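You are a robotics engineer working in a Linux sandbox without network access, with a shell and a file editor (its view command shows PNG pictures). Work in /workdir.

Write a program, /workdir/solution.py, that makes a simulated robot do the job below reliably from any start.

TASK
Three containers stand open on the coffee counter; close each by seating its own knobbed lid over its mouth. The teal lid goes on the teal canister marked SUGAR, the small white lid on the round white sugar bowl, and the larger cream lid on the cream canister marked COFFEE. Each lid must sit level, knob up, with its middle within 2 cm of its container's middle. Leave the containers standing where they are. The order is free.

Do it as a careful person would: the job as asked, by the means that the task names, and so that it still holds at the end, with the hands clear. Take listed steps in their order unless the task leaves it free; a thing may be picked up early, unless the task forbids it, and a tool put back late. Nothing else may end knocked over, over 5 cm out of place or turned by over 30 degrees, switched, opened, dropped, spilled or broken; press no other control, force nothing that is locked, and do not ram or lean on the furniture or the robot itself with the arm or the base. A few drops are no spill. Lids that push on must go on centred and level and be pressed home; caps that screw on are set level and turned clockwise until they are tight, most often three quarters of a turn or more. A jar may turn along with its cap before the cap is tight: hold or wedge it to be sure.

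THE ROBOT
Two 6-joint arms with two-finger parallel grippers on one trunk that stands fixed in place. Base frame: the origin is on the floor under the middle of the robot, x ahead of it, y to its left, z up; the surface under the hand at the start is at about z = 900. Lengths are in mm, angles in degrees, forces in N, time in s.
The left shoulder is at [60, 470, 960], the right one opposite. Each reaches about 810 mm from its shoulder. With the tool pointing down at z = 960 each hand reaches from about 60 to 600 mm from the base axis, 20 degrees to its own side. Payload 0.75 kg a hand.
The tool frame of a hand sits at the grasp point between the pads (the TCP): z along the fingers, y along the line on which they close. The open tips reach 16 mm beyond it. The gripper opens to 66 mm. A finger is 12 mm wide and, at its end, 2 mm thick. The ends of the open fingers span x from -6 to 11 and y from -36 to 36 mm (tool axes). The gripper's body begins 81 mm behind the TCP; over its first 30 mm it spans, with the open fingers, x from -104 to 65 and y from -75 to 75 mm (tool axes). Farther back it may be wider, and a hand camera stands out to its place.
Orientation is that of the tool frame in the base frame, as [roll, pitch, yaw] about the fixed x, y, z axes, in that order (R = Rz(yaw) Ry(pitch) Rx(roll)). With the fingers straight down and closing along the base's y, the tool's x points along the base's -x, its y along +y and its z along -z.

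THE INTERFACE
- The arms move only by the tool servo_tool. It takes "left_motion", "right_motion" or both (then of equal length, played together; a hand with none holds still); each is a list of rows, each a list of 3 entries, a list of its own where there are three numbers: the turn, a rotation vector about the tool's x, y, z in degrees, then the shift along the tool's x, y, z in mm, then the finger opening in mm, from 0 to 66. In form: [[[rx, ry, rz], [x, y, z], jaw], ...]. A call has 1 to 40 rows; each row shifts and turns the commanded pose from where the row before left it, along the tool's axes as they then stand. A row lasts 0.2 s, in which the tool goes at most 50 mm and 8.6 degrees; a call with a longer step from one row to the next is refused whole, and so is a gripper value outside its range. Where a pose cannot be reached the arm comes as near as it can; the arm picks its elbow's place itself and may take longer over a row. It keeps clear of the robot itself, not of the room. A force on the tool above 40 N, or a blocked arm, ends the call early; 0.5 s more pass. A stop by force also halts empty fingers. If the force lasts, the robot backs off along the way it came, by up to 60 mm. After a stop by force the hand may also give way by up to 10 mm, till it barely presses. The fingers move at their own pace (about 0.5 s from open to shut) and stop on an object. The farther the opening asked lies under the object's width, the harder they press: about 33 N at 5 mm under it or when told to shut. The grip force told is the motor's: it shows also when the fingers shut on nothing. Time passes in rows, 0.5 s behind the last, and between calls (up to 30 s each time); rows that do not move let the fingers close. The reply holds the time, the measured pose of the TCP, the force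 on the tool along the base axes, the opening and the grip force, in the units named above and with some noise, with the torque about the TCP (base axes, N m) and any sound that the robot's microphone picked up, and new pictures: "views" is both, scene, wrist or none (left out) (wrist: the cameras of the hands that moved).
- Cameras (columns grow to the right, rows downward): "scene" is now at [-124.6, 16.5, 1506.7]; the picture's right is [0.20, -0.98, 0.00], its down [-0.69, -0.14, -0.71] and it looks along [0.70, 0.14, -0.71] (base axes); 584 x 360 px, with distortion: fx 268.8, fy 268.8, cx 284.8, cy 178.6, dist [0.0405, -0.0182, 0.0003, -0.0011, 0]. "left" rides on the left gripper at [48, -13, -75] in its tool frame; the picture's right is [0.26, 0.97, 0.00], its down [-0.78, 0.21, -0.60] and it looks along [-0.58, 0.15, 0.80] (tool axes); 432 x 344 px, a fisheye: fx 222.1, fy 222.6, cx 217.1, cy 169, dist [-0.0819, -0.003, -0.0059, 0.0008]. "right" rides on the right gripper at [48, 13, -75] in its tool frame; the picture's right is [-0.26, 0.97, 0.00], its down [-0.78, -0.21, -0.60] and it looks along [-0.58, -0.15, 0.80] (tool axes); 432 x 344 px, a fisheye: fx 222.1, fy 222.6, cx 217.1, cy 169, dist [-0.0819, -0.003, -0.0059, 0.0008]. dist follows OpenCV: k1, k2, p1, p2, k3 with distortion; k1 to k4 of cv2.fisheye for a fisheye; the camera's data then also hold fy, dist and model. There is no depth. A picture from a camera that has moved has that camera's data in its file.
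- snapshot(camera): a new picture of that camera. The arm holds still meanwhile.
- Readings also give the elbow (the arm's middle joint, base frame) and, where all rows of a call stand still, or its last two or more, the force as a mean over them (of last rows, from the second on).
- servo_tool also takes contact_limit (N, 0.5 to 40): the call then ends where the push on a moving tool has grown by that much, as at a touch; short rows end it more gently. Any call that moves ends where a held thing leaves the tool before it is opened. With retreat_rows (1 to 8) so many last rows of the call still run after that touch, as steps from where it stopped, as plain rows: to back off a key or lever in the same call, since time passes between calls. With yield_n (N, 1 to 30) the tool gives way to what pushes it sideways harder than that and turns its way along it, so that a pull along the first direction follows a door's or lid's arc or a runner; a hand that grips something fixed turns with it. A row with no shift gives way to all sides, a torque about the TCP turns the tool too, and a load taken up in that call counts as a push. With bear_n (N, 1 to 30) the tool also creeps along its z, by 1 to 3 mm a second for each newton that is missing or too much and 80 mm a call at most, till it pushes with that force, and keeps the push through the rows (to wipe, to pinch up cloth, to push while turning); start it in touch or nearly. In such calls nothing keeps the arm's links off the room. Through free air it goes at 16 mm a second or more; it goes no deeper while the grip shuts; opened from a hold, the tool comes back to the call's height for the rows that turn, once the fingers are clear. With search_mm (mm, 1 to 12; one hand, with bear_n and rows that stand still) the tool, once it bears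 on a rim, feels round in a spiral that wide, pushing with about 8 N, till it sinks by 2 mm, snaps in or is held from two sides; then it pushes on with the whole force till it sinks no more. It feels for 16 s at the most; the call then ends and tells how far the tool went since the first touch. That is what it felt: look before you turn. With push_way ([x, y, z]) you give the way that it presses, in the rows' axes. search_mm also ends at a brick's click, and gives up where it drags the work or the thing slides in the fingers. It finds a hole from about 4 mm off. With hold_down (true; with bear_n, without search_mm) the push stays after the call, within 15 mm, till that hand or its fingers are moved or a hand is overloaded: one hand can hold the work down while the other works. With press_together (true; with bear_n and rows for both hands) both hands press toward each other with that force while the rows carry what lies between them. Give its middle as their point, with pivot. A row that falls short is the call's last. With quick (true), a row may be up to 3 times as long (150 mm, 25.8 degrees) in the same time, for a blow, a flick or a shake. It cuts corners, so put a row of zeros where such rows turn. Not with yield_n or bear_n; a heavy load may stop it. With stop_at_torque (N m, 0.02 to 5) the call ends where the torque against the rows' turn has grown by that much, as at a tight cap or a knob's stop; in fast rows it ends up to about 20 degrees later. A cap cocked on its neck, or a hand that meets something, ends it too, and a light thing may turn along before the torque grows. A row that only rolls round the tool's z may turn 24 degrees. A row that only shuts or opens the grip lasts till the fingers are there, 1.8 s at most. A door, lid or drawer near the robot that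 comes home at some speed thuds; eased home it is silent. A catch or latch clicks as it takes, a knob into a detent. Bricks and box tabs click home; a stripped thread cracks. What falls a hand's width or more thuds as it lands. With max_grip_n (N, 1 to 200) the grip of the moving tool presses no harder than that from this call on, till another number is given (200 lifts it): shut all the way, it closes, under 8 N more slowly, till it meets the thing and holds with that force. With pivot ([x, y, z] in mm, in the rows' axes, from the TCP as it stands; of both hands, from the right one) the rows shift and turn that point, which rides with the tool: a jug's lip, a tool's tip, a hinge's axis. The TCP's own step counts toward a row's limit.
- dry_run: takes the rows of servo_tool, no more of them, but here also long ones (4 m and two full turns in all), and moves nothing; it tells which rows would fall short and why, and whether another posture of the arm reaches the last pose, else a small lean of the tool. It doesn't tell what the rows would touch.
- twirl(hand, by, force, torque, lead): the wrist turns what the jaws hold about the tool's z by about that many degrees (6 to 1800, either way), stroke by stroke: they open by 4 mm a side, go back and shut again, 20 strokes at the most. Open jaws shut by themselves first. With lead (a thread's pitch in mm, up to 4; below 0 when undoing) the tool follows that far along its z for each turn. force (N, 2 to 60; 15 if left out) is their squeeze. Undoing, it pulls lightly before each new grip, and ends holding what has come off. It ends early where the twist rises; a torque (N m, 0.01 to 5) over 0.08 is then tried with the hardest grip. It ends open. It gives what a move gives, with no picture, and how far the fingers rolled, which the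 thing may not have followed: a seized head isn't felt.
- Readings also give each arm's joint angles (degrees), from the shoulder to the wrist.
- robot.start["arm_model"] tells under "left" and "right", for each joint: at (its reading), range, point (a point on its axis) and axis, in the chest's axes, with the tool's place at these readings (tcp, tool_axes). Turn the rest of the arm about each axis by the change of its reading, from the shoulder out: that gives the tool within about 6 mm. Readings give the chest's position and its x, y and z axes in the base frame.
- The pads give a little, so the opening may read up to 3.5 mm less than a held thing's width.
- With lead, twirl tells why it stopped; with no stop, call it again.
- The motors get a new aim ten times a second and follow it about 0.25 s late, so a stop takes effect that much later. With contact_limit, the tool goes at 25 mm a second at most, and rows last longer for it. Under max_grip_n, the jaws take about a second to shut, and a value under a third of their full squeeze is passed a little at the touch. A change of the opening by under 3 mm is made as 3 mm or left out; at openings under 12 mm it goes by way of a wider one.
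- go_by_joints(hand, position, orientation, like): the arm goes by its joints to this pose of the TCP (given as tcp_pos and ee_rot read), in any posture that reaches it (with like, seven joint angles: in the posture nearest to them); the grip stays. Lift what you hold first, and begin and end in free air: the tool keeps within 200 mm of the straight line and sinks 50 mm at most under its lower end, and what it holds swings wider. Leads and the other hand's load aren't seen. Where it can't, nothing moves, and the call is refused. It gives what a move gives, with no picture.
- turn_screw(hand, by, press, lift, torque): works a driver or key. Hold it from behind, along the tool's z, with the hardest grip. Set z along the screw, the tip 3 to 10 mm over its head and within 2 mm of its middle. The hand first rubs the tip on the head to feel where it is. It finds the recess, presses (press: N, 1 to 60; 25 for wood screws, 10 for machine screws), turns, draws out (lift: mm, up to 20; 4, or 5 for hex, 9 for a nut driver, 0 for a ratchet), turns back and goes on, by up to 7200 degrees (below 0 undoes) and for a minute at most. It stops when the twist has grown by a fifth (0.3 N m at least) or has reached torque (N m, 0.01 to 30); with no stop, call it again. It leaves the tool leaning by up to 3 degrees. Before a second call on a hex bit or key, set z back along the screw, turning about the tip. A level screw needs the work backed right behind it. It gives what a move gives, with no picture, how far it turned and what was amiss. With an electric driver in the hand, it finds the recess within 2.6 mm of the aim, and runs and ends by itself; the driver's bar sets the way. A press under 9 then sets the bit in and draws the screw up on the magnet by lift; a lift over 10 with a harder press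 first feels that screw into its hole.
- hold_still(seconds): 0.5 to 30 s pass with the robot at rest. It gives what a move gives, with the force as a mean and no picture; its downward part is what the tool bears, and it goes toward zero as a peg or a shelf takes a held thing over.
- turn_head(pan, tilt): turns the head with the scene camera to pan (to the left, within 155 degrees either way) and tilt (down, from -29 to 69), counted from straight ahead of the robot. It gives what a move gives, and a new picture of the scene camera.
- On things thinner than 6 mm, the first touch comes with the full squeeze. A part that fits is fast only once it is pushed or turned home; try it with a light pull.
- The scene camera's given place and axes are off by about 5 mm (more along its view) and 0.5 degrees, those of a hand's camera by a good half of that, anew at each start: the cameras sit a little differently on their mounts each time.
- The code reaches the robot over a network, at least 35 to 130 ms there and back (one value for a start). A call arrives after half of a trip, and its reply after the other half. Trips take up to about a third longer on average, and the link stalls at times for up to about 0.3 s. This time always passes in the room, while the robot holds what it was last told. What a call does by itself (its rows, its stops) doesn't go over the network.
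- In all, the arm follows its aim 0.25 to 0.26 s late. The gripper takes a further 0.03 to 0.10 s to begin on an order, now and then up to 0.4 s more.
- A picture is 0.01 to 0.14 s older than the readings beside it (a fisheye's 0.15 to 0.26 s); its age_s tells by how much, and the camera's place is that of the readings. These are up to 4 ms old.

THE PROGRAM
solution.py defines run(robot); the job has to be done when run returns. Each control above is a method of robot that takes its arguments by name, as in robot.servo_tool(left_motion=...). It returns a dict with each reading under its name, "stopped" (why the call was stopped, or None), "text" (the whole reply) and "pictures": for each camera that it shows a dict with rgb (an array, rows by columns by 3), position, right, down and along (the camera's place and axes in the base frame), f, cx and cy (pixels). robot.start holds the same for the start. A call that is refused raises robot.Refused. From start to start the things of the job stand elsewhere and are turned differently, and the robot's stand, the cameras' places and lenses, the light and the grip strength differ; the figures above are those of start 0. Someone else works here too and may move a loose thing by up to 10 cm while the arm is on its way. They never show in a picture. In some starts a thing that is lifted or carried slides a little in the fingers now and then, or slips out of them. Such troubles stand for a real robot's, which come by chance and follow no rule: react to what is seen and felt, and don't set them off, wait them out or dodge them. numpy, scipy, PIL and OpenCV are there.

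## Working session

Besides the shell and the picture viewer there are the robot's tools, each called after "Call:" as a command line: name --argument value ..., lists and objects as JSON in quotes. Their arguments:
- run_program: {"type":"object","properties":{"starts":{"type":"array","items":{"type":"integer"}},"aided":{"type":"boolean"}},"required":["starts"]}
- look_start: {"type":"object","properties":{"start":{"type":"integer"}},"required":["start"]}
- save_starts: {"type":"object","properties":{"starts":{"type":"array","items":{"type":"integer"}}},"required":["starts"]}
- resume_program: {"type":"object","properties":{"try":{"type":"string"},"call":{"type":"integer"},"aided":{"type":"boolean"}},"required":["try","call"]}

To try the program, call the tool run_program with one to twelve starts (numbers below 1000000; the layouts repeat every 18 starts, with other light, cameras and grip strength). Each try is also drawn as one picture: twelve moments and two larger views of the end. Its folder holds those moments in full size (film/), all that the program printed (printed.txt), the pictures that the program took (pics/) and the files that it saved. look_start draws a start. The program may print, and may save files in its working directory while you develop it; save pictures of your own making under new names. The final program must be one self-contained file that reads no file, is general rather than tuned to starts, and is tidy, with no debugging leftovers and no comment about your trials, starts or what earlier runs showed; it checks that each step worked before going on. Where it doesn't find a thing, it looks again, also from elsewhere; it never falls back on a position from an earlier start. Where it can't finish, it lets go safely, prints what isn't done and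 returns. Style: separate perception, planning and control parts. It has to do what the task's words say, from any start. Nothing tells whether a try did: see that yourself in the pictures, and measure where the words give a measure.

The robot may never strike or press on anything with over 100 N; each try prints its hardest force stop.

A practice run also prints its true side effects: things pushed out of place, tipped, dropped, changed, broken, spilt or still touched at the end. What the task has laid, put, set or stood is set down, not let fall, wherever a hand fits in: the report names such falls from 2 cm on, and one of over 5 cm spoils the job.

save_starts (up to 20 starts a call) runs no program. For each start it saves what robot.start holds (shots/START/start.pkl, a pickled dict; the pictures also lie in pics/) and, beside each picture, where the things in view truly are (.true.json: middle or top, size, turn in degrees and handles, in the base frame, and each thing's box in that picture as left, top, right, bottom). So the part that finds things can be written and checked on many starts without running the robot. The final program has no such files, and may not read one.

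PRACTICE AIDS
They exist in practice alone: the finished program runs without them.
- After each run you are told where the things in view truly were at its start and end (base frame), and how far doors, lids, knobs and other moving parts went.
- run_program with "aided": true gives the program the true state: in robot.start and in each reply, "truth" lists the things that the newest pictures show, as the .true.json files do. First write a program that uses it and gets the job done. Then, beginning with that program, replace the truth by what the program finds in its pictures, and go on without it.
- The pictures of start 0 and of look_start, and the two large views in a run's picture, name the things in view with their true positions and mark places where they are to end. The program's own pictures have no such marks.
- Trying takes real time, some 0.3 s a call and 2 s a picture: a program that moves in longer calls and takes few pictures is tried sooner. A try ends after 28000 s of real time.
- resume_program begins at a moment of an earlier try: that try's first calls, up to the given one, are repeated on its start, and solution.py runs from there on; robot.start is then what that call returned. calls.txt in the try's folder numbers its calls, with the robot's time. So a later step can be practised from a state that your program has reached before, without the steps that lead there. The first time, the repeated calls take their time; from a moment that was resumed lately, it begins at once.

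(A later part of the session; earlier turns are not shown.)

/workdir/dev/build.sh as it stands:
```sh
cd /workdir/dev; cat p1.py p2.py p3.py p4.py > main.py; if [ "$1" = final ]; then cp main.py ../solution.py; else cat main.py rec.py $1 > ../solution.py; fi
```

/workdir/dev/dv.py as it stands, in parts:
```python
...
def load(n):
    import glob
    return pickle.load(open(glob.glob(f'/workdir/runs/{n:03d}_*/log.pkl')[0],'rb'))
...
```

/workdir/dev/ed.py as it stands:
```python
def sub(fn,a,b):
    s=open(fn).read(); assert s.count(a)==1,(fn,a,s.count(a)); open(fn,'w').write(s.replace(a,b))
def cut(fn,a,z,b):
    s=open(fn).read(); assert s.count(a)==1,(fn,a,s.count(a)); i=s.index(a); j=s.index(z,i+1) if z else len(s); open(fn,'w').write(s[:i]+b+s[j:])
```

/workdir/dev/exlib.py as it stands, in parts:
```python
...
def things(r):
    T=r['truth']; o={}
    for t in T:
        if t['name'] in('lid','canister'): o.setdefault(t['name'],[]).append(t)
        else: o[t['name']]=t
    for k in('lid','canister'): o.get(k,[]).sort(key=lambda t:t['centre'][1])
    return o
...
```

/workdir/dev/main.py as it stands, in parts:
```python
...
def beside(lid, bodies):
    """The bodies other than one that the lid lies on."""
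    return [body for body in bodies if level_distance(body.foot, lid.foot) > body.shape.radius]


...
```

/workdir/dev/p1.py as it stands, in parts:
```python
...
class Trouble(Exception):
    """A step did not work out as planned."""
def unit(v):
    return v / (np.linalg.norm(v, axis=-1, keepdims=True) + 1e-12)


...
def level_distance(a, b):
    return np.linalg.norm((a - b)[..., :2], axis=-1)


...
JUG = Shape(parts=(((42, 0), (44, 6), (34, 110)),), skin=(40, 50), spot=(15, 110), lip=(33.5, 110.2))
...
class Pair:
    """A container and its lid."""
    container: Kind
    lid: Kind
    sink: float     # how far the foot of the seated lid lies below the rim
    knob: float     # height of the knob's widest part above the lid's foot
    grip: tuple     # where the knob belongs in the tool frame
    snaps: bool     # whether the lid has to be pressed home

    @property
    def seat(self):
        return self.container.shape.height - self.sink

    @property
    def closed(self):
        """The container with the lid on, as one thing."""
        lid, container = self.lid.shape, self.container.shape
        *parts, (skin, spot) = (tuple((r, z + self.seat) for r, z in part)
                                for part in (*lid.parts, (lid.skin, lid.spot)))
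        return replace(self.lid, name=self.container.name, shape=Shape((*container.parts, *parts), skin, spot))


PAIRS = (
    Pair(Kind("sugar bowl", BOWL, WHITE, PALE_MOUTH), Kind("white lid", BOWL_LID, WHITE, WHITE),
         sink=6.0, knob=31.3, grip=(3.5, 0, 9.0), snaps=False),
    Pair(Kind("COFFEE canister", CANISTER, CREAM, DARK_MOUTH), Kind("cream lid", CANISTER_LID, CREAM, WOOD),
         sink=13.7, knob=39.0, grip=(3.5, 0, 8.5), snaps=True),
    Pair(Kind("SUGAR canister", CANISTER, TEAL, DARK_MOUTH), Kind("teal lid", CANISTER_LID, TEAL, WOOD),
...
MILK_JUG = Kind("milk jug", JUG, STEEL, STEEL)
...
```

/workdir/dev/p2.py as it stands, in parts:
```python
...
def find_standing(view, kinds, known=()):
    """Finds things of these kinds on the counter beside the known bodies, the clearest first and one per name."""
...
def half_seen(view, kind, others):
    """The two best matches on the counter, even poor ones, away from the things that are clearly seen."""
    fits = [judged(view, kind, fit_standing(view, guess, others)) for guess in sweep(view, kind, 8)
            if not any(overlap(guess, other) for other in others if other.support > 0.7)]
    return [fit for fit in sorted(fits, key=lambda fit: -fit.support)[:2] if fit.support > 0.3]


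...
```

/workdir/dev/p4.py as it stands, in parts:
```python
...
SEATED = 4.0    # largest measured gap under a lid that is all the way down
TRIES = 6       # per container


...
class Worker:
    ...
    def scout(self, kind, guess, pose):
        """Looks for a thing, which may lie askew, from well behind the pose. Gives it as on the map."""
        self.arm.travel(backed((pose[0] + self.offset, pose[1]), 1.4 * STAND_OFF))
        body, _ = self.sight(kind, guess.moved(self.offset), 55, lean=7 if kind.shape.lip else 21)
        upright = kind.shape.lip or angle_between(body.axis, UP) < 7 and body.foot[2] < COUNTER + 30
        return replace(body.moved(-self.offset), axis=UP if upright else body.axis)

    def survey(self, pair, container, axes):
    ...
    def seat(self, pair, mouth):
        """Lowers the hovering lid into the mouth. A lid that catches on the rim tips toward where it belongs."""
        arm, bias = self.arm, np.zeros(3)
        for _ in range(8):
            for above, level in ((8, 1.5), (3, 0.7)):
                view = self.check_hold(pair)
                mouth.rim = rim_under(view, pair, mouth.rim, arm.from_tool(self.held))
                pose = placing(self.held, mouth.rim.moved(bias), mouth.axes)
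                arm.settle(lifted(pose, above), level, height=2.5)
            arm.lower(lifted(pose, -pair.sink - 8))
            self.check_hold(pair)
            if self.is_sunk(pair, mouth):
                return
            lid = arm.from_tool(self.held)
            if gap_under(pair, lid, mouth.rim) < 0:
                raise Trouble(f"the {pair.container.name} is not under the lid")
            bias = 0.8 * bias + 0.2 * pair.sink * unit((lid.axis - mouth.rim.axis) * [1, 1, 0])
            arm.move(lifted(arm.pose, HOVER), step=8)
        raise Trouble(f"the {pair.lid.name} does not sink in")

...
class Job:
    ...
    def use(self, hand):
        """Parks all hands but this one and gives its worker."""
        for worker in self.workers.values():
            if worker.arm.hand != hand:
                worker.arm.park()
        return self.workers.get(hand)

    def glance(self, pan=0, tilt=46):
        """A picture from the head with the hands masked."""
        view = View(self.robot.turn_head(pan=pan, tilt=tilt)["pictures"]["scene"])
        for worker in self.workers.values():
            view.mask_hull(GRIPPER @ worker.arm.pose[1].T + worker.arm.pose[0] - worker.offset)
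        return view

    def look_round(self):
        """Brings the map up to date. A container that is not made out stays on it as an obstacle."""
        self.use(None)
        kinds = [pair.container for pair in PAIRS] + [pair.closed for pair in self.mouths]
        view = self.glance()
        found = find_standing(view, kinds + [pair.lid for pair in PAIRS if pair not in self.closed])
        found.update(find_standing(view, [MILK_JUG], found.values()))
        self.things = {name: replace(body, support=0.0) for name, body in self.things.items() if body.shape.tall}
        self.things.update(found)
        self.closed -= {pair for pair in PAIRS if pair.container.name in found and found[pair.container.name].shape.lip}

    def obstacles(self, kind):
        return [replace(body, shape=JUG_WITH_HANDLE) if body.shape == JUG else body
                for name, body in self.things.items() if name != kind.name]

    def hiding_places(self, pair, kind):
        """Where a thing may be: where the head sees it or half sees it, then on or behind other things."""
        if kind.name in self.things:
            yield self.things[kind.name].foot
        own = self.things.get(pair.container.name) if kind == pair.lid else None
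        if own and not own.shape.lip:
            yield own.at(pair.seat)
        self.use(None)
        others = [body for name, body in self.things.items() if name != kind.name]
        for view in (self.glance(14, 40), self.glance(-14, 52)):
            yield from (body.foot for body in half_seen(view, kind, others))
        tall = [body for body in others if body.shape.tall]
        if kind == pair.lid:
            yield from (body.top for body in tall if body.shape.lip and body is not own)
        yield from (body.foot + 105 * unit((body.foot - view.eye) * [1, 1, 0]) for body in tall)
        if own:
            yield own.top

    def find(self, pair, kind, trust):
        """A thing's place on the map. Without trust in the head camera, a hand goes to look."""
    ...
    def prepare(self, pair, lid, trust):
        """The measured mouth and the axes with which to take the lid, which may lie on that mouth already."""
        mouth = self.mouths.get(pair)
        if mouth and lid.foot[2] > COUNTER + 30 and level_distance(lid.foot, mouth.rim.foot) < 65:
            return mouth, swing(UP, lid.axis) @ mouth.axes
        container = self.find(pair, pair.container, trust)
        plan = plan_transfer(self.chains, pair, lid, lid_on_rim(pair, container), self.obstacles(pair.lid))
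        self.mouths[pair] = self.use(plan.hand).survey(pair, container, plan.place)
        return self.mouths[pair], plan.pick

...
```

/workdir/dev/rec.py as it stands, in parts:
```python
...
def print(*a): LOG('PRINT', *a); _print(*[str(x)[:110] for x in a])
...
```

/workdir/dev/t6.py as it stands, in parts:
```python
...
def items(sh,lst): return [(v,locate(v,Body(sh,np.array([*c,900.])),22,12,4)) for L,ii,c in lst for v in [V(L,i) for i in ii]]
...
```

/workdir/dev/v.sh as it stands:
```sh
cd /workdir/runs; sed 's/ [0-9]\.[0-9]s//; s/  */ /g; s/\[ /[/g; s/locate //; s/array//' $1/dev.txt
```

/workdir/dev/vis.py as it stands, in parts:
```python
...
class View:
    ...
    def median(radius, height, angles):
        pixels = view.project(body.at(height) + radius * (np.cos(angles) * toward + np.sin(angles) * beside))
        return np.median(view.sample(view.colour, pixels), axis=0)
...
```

```bash
cd /workdir && ls runs | tail -12; ls runs/011_*6* ; cat shots/6/pics/000_scene.true.json | head -60
```

```text
007_start8
008_start8
009_start8
010_start14
010_start2
010_start7
011_start10
011_start2
011_start3
011_start5
011_start6
011_start9
aims.pkl
calls.txt
dev.txt
film
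film.png
fits.pkl
log.pkl
pics
printed.txt
solution.py
{"time_s": 0.0, "things": [{"name": "lid", "centre": [320.0, 250.0, 922.0], "size": [101.0, 101.0, 44.0], "yaw": -90.0, "tilt": 0, "foot_top_z": [900.0, 944.0], "handles": [[320.0, 250.0, 939.0]], "box": [131, 164, 174, 199]}, {"name": "canister", "centre": [484.0, 106.0, 945.0], "size": [96.0, 96.0, 90.0], "yaw": -103.0, "tilt": 0, "foot_top_z": [900.0, 990.0], "box": [183, 98, 224, 143]}, {"name": "sugar bowl lid", "centre": [275.0, -4.0, 918.0], "size": [78.0, 78.0, 36.0], "yaw": 118.0, "tilt": 0, "foot_top_z": [900.0, 936.0], "handles": [[275.0, -4.0, 932.0]], "box": [237, 168, 267, 193]}, {"name": "sugar bowl", "centre": [422.0, -44.0, 932.0], "size": [89.0, 89.0, 65.0], "yaw": 81.0, "tilt": 0, "foot_top_z": [900.0, 965.0], "box": [243, 114, 274, 147]}, {"name": "lid", "centre": [320.0, -250.0, 922.0], "size": [101.0, 101.0, 44.0], "yaw": -90.0, "tilt": 0, "foot_top_z": [900.0, 944.0], "handles": [[320.0, -250.0, 939.0]], "box": [318, 139, 355, 170]}, {"name": "canister", "centre": [410.0, -160.0, 945.0], "size": [96.0, 96.0, 90.0], "yaw": -90.0, "tilt": 0, "foot_top_z": [900.0, 990.0], "box": [282, 103, 317, 149]}, {"name": "milk jug", "centre": [515.0, 287.0, 955.0], "size": [133.0, 88.0, 110.0], "yaw": -118.0, "tilt": 0, "foot_top_z": [900.0, 1010.0], "handles": [[485.0, 230.0, 966.0]], "box": [107, 94, 163, 141]}, {"name": "bar cloth", "centre": [568.0, -303.0, 901.0], "corners": [[648.0, -225.0, 901.0], [489.0, -218.0, 901.0], [484.0, -377.0, 901.0], [643.0, -384.0, 903.0]], "top_z": 903.0, "own_corners": [[489.0, -218.0, 901.0], [484.0, -377.0, 901.0], [643.0, -384.0, 903.0], [648.0, -225.0, 901.0]], "lies_open": 1.0, "box": [306, 84, 359, 116]}, {"name": "steam wand", "centre": [657.0, 304.0, 1097.0], "handles":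 [[658.0, 304.0, 1098.0]], "moves": "turns", "axis": [0.0, 1.0, 0.0], "pivot": [667.0, 307.0, 1144.0], "now": -0.0, "shut_open": [0.0, 45.0], "box": [122, 64, 127, 73]}, {"name": "two-cup button", "centre": [649.0, 324.0, 1180.0], "moves": "slides", "axis": [0.97, 0.0, -0.26], "now": -0.0, "shut_open": [0.0, 2.0], "box": [79, 7, 94, 17]}, {"name": "blue latte cup", "centre": [526.0, 434.0, 932.0], "size": [135.0, 100.0, 65.0], "yaw": 110.0, "tilt": 0, "foot_top_z": [900.0, 965.0], "box": [56, 105, 113, 140]}]}
```

View /workdir/start0/pics/000_scene.png

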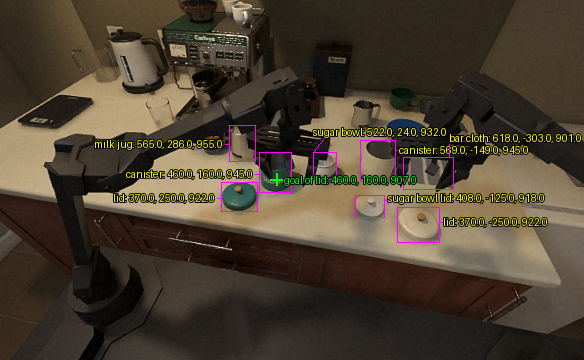

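```bash
cd /workdir && python3 - <<'E'
import json,glob
for s in list(range(18))+[20,38,56,74,92]:
    T=json.load(open(f'shots/{s}/pics/000_scene.true.json'))['things']
    print(s,' '.join(f"{t['name'].replace('sugar ','')[:9]}({t['centre'][0]:.0f},{t['centre'][1]:.0f})" for t in T))
E
sh dev/v.sh 011_start6 | grep -vE "settle|lower|press" | cut -c1-190 | head -120
```

```text
0 lid(370,250) canister(460,160) bowl lid(408,-125) bowl(522,24) lid(370,-250) canister(569,-149) milk jug(565,286) bar cloth(618,-303)
1 lid(370,250) canister(564,130) bowl lid(334,51) bowl(465,-14) lid(370,-250) canister(502,-152) milk jug(565,287)
2 lid(320,150) canister(330,19) bowl lid(296,-191) bowl(487,-81) lid(320,-350) canister(453,-251) blue latt(526,334) grind but(646,374) power but(652,374) dose dial(643,331) bar cloth(568,-403) tumbler(635,560) program b(649,286) portafilt(635,286) one-cup b(649,255) drip tray(674,331)
3 lid(370,150) canister(460,60) bowl lid(402,-195) bowl(483,-63) lid(370,-350) canister(574,-254) milk jug(565,187) blue latt(576,334) steam wan(707,204) two-cup b(699,224) top coffe(505,250)
4 lid(320,200) canister(410,110) bowl lid(259,-48) bowl(486,-41) lid(320,-300) canister(407,-171) milk jug(515,237) bar cloth(568,-353) steam wan(657,254) two-cup b(649,274) blue latt(526,384) one-cup b(649,305)
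5 lid(320,200) canister(513,75) bowl lid(278,-86) bowl(516,-67) lid(320,-300) canister(519,-200) milk jug(515,237) bar cloth(568,-353) two-cup b(649,274) steam wan(657,254) blue latt(526,384) one-cup b(649,305)
6 lid(320,250) canister(484,106) bowl lid(275,-4) bowl(422,-44) lid(320,-250) canister(410,-160) milk jug(515,287) bar cloth(568,-303) steam wan(657,304) two-cup b(649,324) blue latt(526,434)
7 lid(370,200) canister(429,84) bowl lid(311,-74) bowl(597,-19) lid(370,-300) canister(542,-192) milk jug(565,236) bar cloth(618,-353)
8 lid(420,300) canister(466,135) bowl lid(433,12) bowl(624,117) lid(420,-200) canister(593,-12)
9 lid(320,200) canister(363,-6) bowl lid(283,-169) bowl(498,-55) lid(320,-300) canister(485,-198) milk jug(515,236) bar cloth(568,-353) steam wan(657,253) two-cup b(649,274) blue latt(526,384) one-cup b(649,305)
10 lid(320,250) canister(466,129) bowl lid(280,79) bowl(421,-23) lid(320,-250) canister(410,-160) milk jug(515,286) bar cloth(568,-303) steam wan(657,303) two-cup b(649,324) blue latt(526,434)
11 lid(320,150) canister(421,32) bowl lid(354,-103) bowl(483,-111) lid(320,-350) canister(461,-268) blue latt(526,334) grind but(646,374) power but(652,374) dose dial(643,331) tumbler(635,560) program b(649,286) portafilt(635,286) drip tray(674,331) dosing cu(707,401) one-cup b(649,255)
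12 lid(370,150) canister(460,60) bowl lid(323,-167) bowl(531,-88) lid(370,-350) canister(523,-252) blue latt(576,334) grind but(696,374) power but(702,374) dose dial(693,331) milk jug(565,187) program b(699,286)
13 lid(370,150) canister(460,60) bowl lid(334,-52) bowl(543,-92) lid(370,-350) canister(500,-231) milk jug(565,186) blue latt(576,334) bar cloth(618,-403) steam wan(707,203) two-cup b(699,224) top coffe(505,250)
14 lid(370,200) canister(401,51) bowl lid(327,-67) bowl(555,-27) lid(370,-300) canister(509,-201) milk jug(565,237) bar cloth(618,-353)
15 lid(320,200) canister(442,73) bowl lid(280,-29) bowl(470,-71) lid(320,-300) canister(410,-210) milk jug(515,236) bar cloth(568,-353) steam wan(657,253) two-cup b(649,274) blue latt(526,384) one-cup b(649,305) top coffe(455,300)
16 lid(370,350) canister(383,186) bowl lid(327,42) bowl(554,52) lid(370,-150) canister(489,-62) milk jug(565,387) bar cloth(618,-203)
17 lid(320,200) canister(440,69) bowl lid(259,-50) bowl(558,-29) lid(320,-300) canister(407,-119) milk jug(515,237) steam wan(657,254) blue latt(526,384) two-cup b(649,274) one-cup b(649,305) top coffe(455,300) bar cloth(568,-353) program b(649,336)
20 lid(320,150) canister(330,19) bowl lid(296,-191) bowl(487,-81) lid(320,-350) canister(453,-251) blue latt(526,334) grind but(646,374) power but(652,374) dose dial(643,331) program b(649,286) bar cloth(568,-403) milk jug(515,186) one-cup b(649,255) tumbler(635,560) portafilt(635,286)
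38 lid(320,150) canister(330,19) bowl lid(296,-191) bowl(487,-81) lid(320,-350) canister(453,-251) milk jug(515,187) bar cloth(568,-403) steam wan(657,204) two-cup b(649,224) blue latt(526,334) one-cup b(649,255) top coffe(455,250) program b(649,286) portafilt(635,286)
56 lid(320,150) canister(330,19) bowl lid(296,-191) bowl(487,-81) lid(320,-350) canister(453,-251) blue latt(526,334) grind but(646,374) power but(652,374) dose dial(643,331) tumbler(635,560) program b(649,286) bar cloth(568,-403) portafilt(635,286) one-cup b(649,255) drip tray(674,331)
74 lid(320,150) canister(330,19) bowl lid(296,-191) bowl(487,-81) lid(320,-350) canister(453,-251) blue latt(526,334) grind but(646,374) dose dial(643,331) tumbler(635,560) bar cloth(568,-403) program b(649,286) portafilt(635,286) one-cup b(649,255) drip tray(674,331) dosing cu(707,401)
92 lid(320,150) canister(330,19) bowl lid(296,-191) bowl(487,-81) lid(320,-350) canister(453,-251) blue latt(526,334) grind but(646,374) power but(652,374) dose dial(643,331) tumbler(635,560) program b(649,286) portafilt(635,286) one-cup b(649,255) drip tray(674,331) dosing cu(707,401)
 0 mount [0.2 -1.6 0.3]
 0 mount [4.2 -0.9 -0.8]
 5 found teal li [327. 247.] 0.88; COFFEE [413. -155.] 0.85; sugar b [426. -42.] 0.83; white l [283. -2.] 0.78; SUGAR c [488. 106.] 0.75; cream l [323. -243.] 0.62
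 5 found milk ju [521. 289.] 0.64
 5 plan white lid ('left', 36, 0.3, [0, 0]) t 12.10
 7 sugar bowl [414. -36. 887.7] d [-12.3 6.1 -12.3] ax [5.2 -0.9] 0.79 true [422.0, -44.0, 932.0] 0
 9 sugar bowl [419.3 -37.1 893.4] d [-0.3 -0.1 2.4] ax [4.4 0.1] 0.86 true [422.0, -44.0, 932.0] 0
 11 sugar bowl [420.8 -36.7 892.6] d [0.5 0.4 -0.7] ax [4.4 0.1] 0.88 true [422.0, -44.0, 932.0] 0
 13 white lid [277.4 5.2 890.1] d [-0.1 0.2 -0.4] ax [5.3 -1.5] 0.84 true [275.0, -4.0, 918.0] 0
 15 white lid NONE [281.7 4. 893.1] true [323.0, -60.0, 918.0] 0
 15 PRINT sugar bowl: the white lid is not where it was
 17 found teal li [327. 247.] 0.88; COFFEE [413. -155.] 0.85; sugar b [426. -42.] 0.84; white l [329. -56.] 0.77; SUGAR c [488. 106.] 0.75; cream l [323. -243.] 0.63
 17 found milk ju [521. 289.] 0.65
 17 plan white lid ('left', 36, 2.0, [30, 30]) t 41.20
 19 white lid [328.5 -43.8 886. ] d [9.4 10.1 -2.3] ax [4.4 -1.5] 0.85 true [323.0, -60.0, 918.0] 0
 19 plan white lid ('right', 24, 0.3, [0, 15]) t 49.60
 22 sugar bowl [422.1 -50.6 893.4] d [-4.2 -8.4 -6.6] ax [1.3 3. ] 0.76 true [422.0, -44.0, 932.0] 0
 22 plan white lid ('left', 36, 1.3, [30, 0]) t 62.40
 25 sugar bowl [415.1 -36.7 888. ] d [3.1 -1.9 -2. ] ax [5.7 -0.5] 0.80 true [422.0, -44.0, 932.0] 0
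 27 sugar bowl [419.6 -37.1 893.1] d [-0.9 0.1 1.8] ax [4.3 0.1] 0.85 true [422.0, -44.0, 932.0] 0
 29 sugar bowl [420.8 -36.7 892.8] d [0.1 0.3 -0. ] ax [4.4 0.2] 0.83 true [422.0, -44.0, 932.0] 0
 31 white lid [329.8 -44.8 887.8] d [5.4 8.9 -2.9] ax [3.9 -1.3] 0.86 true [323.0, -60.0, 918.0] 0
 33 white lid [331.1 -47.7 891.2] d [-2. -1.8 -0. ] ax [3.6 -0.4] 0.85 true [323.0, -60.0, 918.0] 0
 36 white lid [332.5 -47.1 891.6] d [0.4 0.7 0.6] ax [3.9 -0.4] 0.91 true [323.0, -60.0, 918.0] 0
 39 white lid [333. -47.2 891.7] d [0. -0. -0.] ax [3.7 -0.6] 0.87 true [323.0, -60.0, 918.0] 0
 41 white lid [333.8 -46.4 891.7] d [0.7 0.6 1.9] ax [4.1 -0.9] 0.90 true [324.0, -59.0, 918.0] 0 | knob [2.2 0.8 7.9] gap 18.4
 41 gap is_sunk -66.06 1.13 [-91.5 -9.9 -60. ]
 43 white lid [331. -46.3 977.3] d [-0.1 0. 0.1] ax [4.7 -0.2] 0.83 true [324.0, -57.0, 1004.0] 0 | knob [2.4 0.9 7.7] gap 18.4
 45 white lid [424.5 -35.7 980.3] d [0.2 0.8 0.1] ax [3.6 -0.7] 0.90 true [420.0, -43.0, 1005.0] 2 | knob [2.6 0.8 7.3] gap 18.4
 46 moved False 42 [0.1 0.1 0. ] 0.86
 47 white lid [424.5 -35.7 980.3] d [-0. 0. -0.] ax [3.7 -0.8] 0.91 true [420.0, -43.0, 1005.0] 2 | knob [2.6 0.8 7.4] gap 18.4
 47 rim [0. -0.5 0. ]
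 51 white lid [424.8 -37.4 961.1] d [-0.4 0.2 -3.7] ax [4.7 -0.1] 0.93 true [421.0, -45.0, 986.0] 1 | knob [5. 0.9 10.2] gap 18.4
 51 rim [-0.3 0.1 0. ]
 60 white lid [424.9 -36.8 951. ] d [-0.7 0.7 -0.3] ax [5.4 -0.4] 0.84 true [421.0, -45.0, 976.0] 0 | knob [5.4 0.9 10.4] gap 18.4
 60 gap is_sunk 0.10 1.15 [0. 0.2 -0.7]
 65 white lid [422.8 -37.8 950.1] d [-2.2 -0.8 -1.6] ax [4.8 -0.3] 0.81 true [421.0, -44.0, 976.0] 0
 65 gap inspect -1.31 0.65 [-2.2 -0.8 -1.6]
 67 found teal li [327. 247.] 0.89; COFFEE [413. -155.] 0.86; sugar b* [427. -42.] 0.84; SUGAR c [488. 106.] 0.76; cream l [323. -243.] 0.62
 67 found milk ju [521. 289.] 0.65
 67 plan cream lid ('right', 30, 0.0, [0, 0]) t 136.30
 69 COFFEE canister [411.3 -164.1 893.8] d [-1.9 -9.4 -6.2] ax [0.5 0.7] 0.88 true [410.0, -160.0, 945.0] 0
 71 COFFEE canister [412.2 -162.2 895.1] d [0.4 1.2 0.8] ax [-0. -0.2] 0.87 true [410.0, -160.0, 945.0] 0
 74 COFFEE canister [411.9 -162.6 895.8] d [-0.2 -0.4 0.7] ax [0.3 0.3] 0.83 true [410.0, -160.0, 945.0] 0
 76 cream lid [322.1 -252.1 894.2] d [0.4 -0.9 -1.3] ax [0.7 0.8] 0.84 true [320.0, -250.0, 922.0] 0
 78 cream lid [322.2 -251.6 896. ] d [-0.6 -0.2 1. ] ax [0.7 0.7] 0.86 true [320.0, -250.0, 922.0] 0
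 81 cream lid [322.2 -251.3 896.2] d [-0.2 0.1 0.2] ax [0.7 0.7] 0.85 true [320.0, -250.0, 922.0] 0
 86 cream lid [322.2 -251.2 896.4] d [-0.1 0.1 0.2] ax [0.5 0.6] 0.86 true [320.0, -250.0, 922.0] 0
 88 cream lid [322.1 -250.8 896.6] d [0.5 -0.4 0.6] ax [0.3 0.4] 0.84 true [320.0, -250.0, 922.0] 0 | knob [4. -0.6 7.6] gap 19.7
 88 gap is_sunk -76.49 0.09 [-90.3 -88.7 -75.6]
 90 cream lid [324.4 -252.7 1000.8] d [2. -2. -7.2] ax [-2.6 3.5] 0.88 true [321.0, -250.0, 1027.0] 4 | knob [7.7 -0.5 13.8] gap 20.0
 92 cream lid [417.3 -165.5 1001. ] d [2.3 -2.2 -0.5] ax [-6.1 6.7] 0.82 true [412.0, -161.0, 1026.0] 9 | knob [8. -0.4 14.6] gap 19.7
 93 moved False 49 [-0.7 -0. 0. ] 0.83
 94 cream lid [417.2 -165.5 1001.1] d [-0. 0. 0.] ax [-6. 6.8] 0.82 true [412.0, -161.0, 1026.0] 9 | knob [8. -0.4 14.6] gap 19.7
 97 cream lid [412.5 -162.2 996.3] d [0.1 -0. -0. ] ax [0.2 0.4] 0.82 true [411.0, -161.0, 1022.0] 0 | knob [8. -0.4 14.7] gap 19.7
106 TEXT heard: snap
107 cream lid [412.6 -162.5 972.6] d [-0.6 -0.4 0.2] ax [1.4 0.7] 0.80 true [411.0, -162.0, 998.0] 1 | knob [7.7 -0.5 14.6] gap 19.7
107 gap is_sunk 1.44 1.11 [0.3 -0.3 0.5]
112 cream lid [413.6 -163.9 971.4] d [1.2 -1.7 -0.8] ax [0.2 0.8] 0.81 true [411.0, -161.0, 997.0] 0
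112 gap inspect -0.36 0.48 [1.2 -1.7 -0.8]
114 found teal li [327. 247.] 0.88; sugar b* [427. -42.] 0.84; COFFEE [488. 106.] 0.79
114 found milk ju [521. 289.] 0.65
116 plan cream lid ('right', 30, 0.0, [0, 0]) t 211.70
118 cream lid NONE [494.5 -186.7 895.1] true [411.0, -161.0, 997.0] 0
118 plan cream lid ('left', 42, 2.7, [-30, -30]) t 216.20
120 STOP stopped in row 17 (left hand): the force on the tool passed its limit at 51 N (the readings are from after the stop); the commanded pose is now the measured one
120 plan cream lid ('right', 30, 0.0, [0, 0]) t 227.30
124 cream lid NONE [496.4 -190.8 895.1] true [411.0, -161.0, 997.0] 0
124 plan cream lid ('left', 30, 0.0, [0, 0]) t 237.20
127 cream lid NONE [481.4 114.2 979.3] true [421.0, -44.0, 976.0] 0
127 plan cream lid ('left', 30, 0.0, [0, 0]) t 248.40
129 cream lid NONE [513.5 294.3 999.3] true [320.0, 250.0, 922.0] 0
129 plan cream lid ('left', 30, 0.0, [0, 0]) t 253.40
131 cream lid NONE [481.4 114.3 979.3] true [421.0, -44.0, 976.0] 0
131 PRINT COFFEE canister: the cream lid is not found
133 found teal li [327. 247.] 0.87; sugar b* [427. -42.] 0.84; COFFEE [488. 105.] 0.79; cream l [498. -180.] 0.68
133 found milk ju [519. 288.] 0.65
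133 plan cream lid ('right', 30, 0.0, [0, 0]) t 267.60
135 cream lid NONE [496.1 -188.7 895.1] true [411.0, -161.0, 997.0] 0
138 plan cream lid ('right', 30, 0.0, [0, 0]) t 283.80
140 cream lid NONE [494.6 -186.7 895.1] true [411.0, -161.0, 997.0] 0
140 plan cream lid ('right', 42, 0.8, [0, 0]) t 288.50
142 cream lid NONE [727.8 -425.3 894.8] true [411.0, -161.0, 997.0] 0
142 plan cream lid ('right', 30, 0.0, [0, 0]) t 295.90
144 cream lid NONE [496.3 -190.5 895.1] true [411.0, -161.0, 997.0] 0
144 plan cream lid ('left', 30, 0.0, [0, 0]) t 303.00
147 cream lid NONE [481.5 114.3 979.2] true [421.0, -44.0, 976.0] 0
147 plan cream lid ('left', 30, 0.0, [0, 0]) t 314.40
149 cream lid [528.3 297.7 980.5] d [16.2 4.1 -18.8] ax [13.7 -13.5] 0.55 true [320.0, 250.0, 922.0] 0
149 plan cream lid ('left', 30, 0.0, [0, 0]) t 319.60
151 COFFEE canister [470.9 105.7 889.1] d [-4.8 -10.2 -0.4] ax [4.3 1.6] 0.85 true [484.0, 106.0, 945.0] 0
151 plan cream lid ('left', 36, 0.1, [-1, 0]) t 324.60
153 COFFEE canister [474. 107.1 889.6] d [-3.7 -8. -0.4] ax [4.7 1.3] 0.83 true [484.0, 106.0, 945.0] 0
155 COFFEE canister [476.7 108.9 892.6] d [-1.5 0.6 0.9] ax [4.9 1. ] 0.83 true [484.0, 106.0, 945.0] 0
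158 COFFEE canister [479.1 109.5 892.4] d [0.9 0.3 -0.1] ax [4.6 1.2] 0.83 true [484.0, 106.0, 945.0] 0
160 cream lid NONE [530.2 293.9 982.4] true [320.0, 250.0, 922.0] 0
160 PRINT COFFEE canister: the cream lid is not where it was
162 found teal li [327. 247.] 0.87; sugar b* [427. -42.] 0.78; COFFEE [488. 106.] 0.78; cream l [498. -180.] 0.68
162 found milk ju [526. 291.] 0.59
162 plan teal lid ('left', 30, 0.0, [0, 0]) t 344.60
164 SUGAR canister [473.4 106.7 890.7] d [-0.3 -1.5 -0.1] ax [4.3 1.5] 0.87 true [484.0, 106.0, 945.0] 0
166 SUGAR canister [476.6 108.5 893. ] d [-0.8 0.3 1. ] ax [4.3 1. ] 0.86 true [484.0, 106.0, 945.0] 0
169 SUGAR canister [478.1 109.6 892.9] d [0.2 0.9 0.1] ax [4.4 0.9] 0.86 true [484.0, 106.0, 945.0] 0
171 teal lid [316. 252.2 891. ] d [-2.2 1.2 0.1] ax [4.4 1.2] 0.97 true [320.0, 250.0, 922.0] 0
173 teal lid [320.1 253.7 892.7] d [0.2 0.4 0.1] ax [3.9 1.1] 0.90 true [320.0, 250.0, 922.0] 0
177 teal lid [321.7 254.6 893.1] d [0.5 0.6 0.5] ax [3.7 1.1] 0.85 true [320.0, 250.0, 922.0] 0
180 teal lid [322.1 254.6 893.1] d [0.1 -0.2 0.1] ax [3.6 1. ] 0.85 true [320.0, 250.0, 922.0] 0
182 teal lid [323.4 255.5 892.6] d [0.6 0.5 -0.3] ax [4.2 0.5] 0.83 true [321.0, 250.0, 922.0] 0 | knob [3.1 0.9 9.5] gap 20.0
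182 gap is_sunk -85.63 0.54 [-160.6 144.7 -76.3]
184 teal lid [322.3 255.2 1004.3] d [-0.2 -0.1 0.3] ax [3.9 1.5] 0.89 true [323.0, 253.0, 1033.0] 0 | knob [3.6 1. 8.8] gap 20.0
186 teal lid [483. 110.1 1004.1] d [-2.5 -2.8 -0.6] ax [7.6 6.2] 0.86 true [483.0, 107.0, 1033.0] 6 | knob [4.2 1.1 9.7] gap 19.7
187 moved False 47 [-0.1 -0. 0. ] 0.95
188 teal lid [483. 110. 1004.1] d [0. -0. -0.] ax [7.5 6.3] 0.86 true [483.0, 107.0, 1033.0] 6 | knob [4.2 1.1 9.7] gap 19.7
191 teal lid [484.5 110.5 992.6] d [0. 0. -0.2] ax [4.7 0.8] 0.81 true [483.0, 104.0, 1023.0] 1 | knob [4.1 1.2 10. ] gap 19.7
203 teal lid [487.7 114.2 974. ] d [3.1 4.9 2.1] ax [-0.4 -6.3] 0.79 true [483.0, 105.0, 1004.0] 9 | knob [3.1 1.2 8.3] gap 19.7
203 gap is_sunk 13.02 8.69 [3.7 3.4 5.1]
203 gap seat 13.02 8.69 [3.7 3.4 5.1]
205 teal lid [488.1 114.3 993.1] d [-0.1 0. 0. ] ax [-0. -6.3] 0.81 true [485.0, 105.0, 1023.0] 9 | knob [3.1 1.2 8.2] gap 19.7
207 teal lid [484.4 109.5 993.1] d [-0.1 0.1 0.2] ax [4.6 0.2] 0.85 true [483.0, 104.0, 1022.0] 1 | knob [2.7 1.2 8.3] gap 19.7
214 teal lid [484.3 108.2 982.5] d [0. 0.1 -0.1] ax [4.3 0.5] 0.82 true [482.0, 103.0, 1012.0] 0 | knob [2.4 1. 8.6] gap 19.7
```

```bash
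cd /workdir/dev && python3 - <<'E'
from ed import *
sub('p1.py','''    snaps: bool     # whether the lid has to be pressed home
''','''    snaps: bool     # whether the lid goes over the rim and is pressed home, or just lies in the mouth
''')
sub('p4.py','''        """Lowers the hovering lid into the mouth. A lid that catches on the rim tips toward where it belongs."""
        arm, bias = self.arm, np.zeros(3)
        for _ in range(8):
''','''        """Lowers the hovering lid to its seat.

        A lid that catches on the rim tips over it: toward where it belongs if it goes inside the
        rim, and away from there if it goes outside. The next attempt is shifted accordingly.
        """
        arm, bias = self.arm, np.zeros(3)
        for _ in range(6):
''')
sub('p4.py','''bias = 0.8 * bias + 0.2 * pair.sink * unit(''','''bias = 0.8 * bias + (-2.0 if pair.snaps else 1.2) * unit(''')
sub('p4.py','''TRIES = 6       # per container
''','''STRAY = 140.0   # how far a thing may get from its place by being pushed or dropped
TRIES = 6       # per container
''')
cut('p4.py','''    def look_round(self):''','''    def obstacles(''','''    def is_plausible(self, name, place):
        """Whether the thing can have got there. This keeps the hands out of the clutter behind the containers."""
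        feet = {key: body.foot for key, body in self.things.items() if body.shape.tall and body.shape != JUG}
        if name in feet:
            return level_distance(place, feet[name]) < STRAY
        feet = np.array(list(feet.values()))
        return not len(feet) or place[0] < np.median(feet[:, 0]) + 20 or level_distance(feet, place).min() < STRAY

    def look_round(self):
        """Brings the map up to date. A container that is not made out stays on it as an obstacle."""
        self.use(None)
        kinds = [pair.container for pair in PAIRS] + [pair.closed for pair in self.mouths]
        view = self.glance()
        found = find_standing(view, kinds + [pair.lid for pair in PAIRS if pair not in self.closed])
        found.update(find_standing(view, [MILK_JUG], found.values()))
        self.things = {name: replace(body, support=0.0)
                       for name, body in {**found, **self.things}.items() if body.shape.tall}
        found = {name: body for name, body in found.items() if self.is_plausible(name, body.foot)}
        self.things.update(found)
        self.closed -= {pair for pair in PAIRS if pair.container.name in found and found[pair.container.name].shape.lip}

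''')
sub('p4.py','''            yield from (body.foot for body in half_seen(view, kind, others))
        tall = [body for body in others if body.shape.tall]
''','''            places = [body.foot for body in half_seen(view, kind, others)]
            yield from [place for place in places if self.is_plausible(kind.name, place)][:2]
        tall = [body for body in others if body.shape.tall and body.shape != JUG]
''')
sub('p2.py','''"""The two best matches on the counter, even poor ones, away from the things that are clearly seen."""''','''"""Matches on the counter, even poor ones, away from the things that are clearly seen. The best come first."""''')
sub('p2.py','''key=lambda fit: -fit.support)[:2] if''','''key=lambda fit: -fit.support) if''')
sub('p4.py','''        container = self.find(pair, pair.container, trust)
''','''        container = self.find(pair, pair.container, trust)
        if not beside(lid, [container]):
            raise Trouble("the mouth is covered and cannot be measured")
''')
sub('p4.py','''lean=7 if kind.shape.lip else 21)
''','''lean=7 if kind.shape.lip else 21)
        if body.support < 0.6:
            raise Trouble(f"the {kind.name} is not made out")
''')
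E
sh build.sh; python3 -c "import main"
```

```text
(no output)
```

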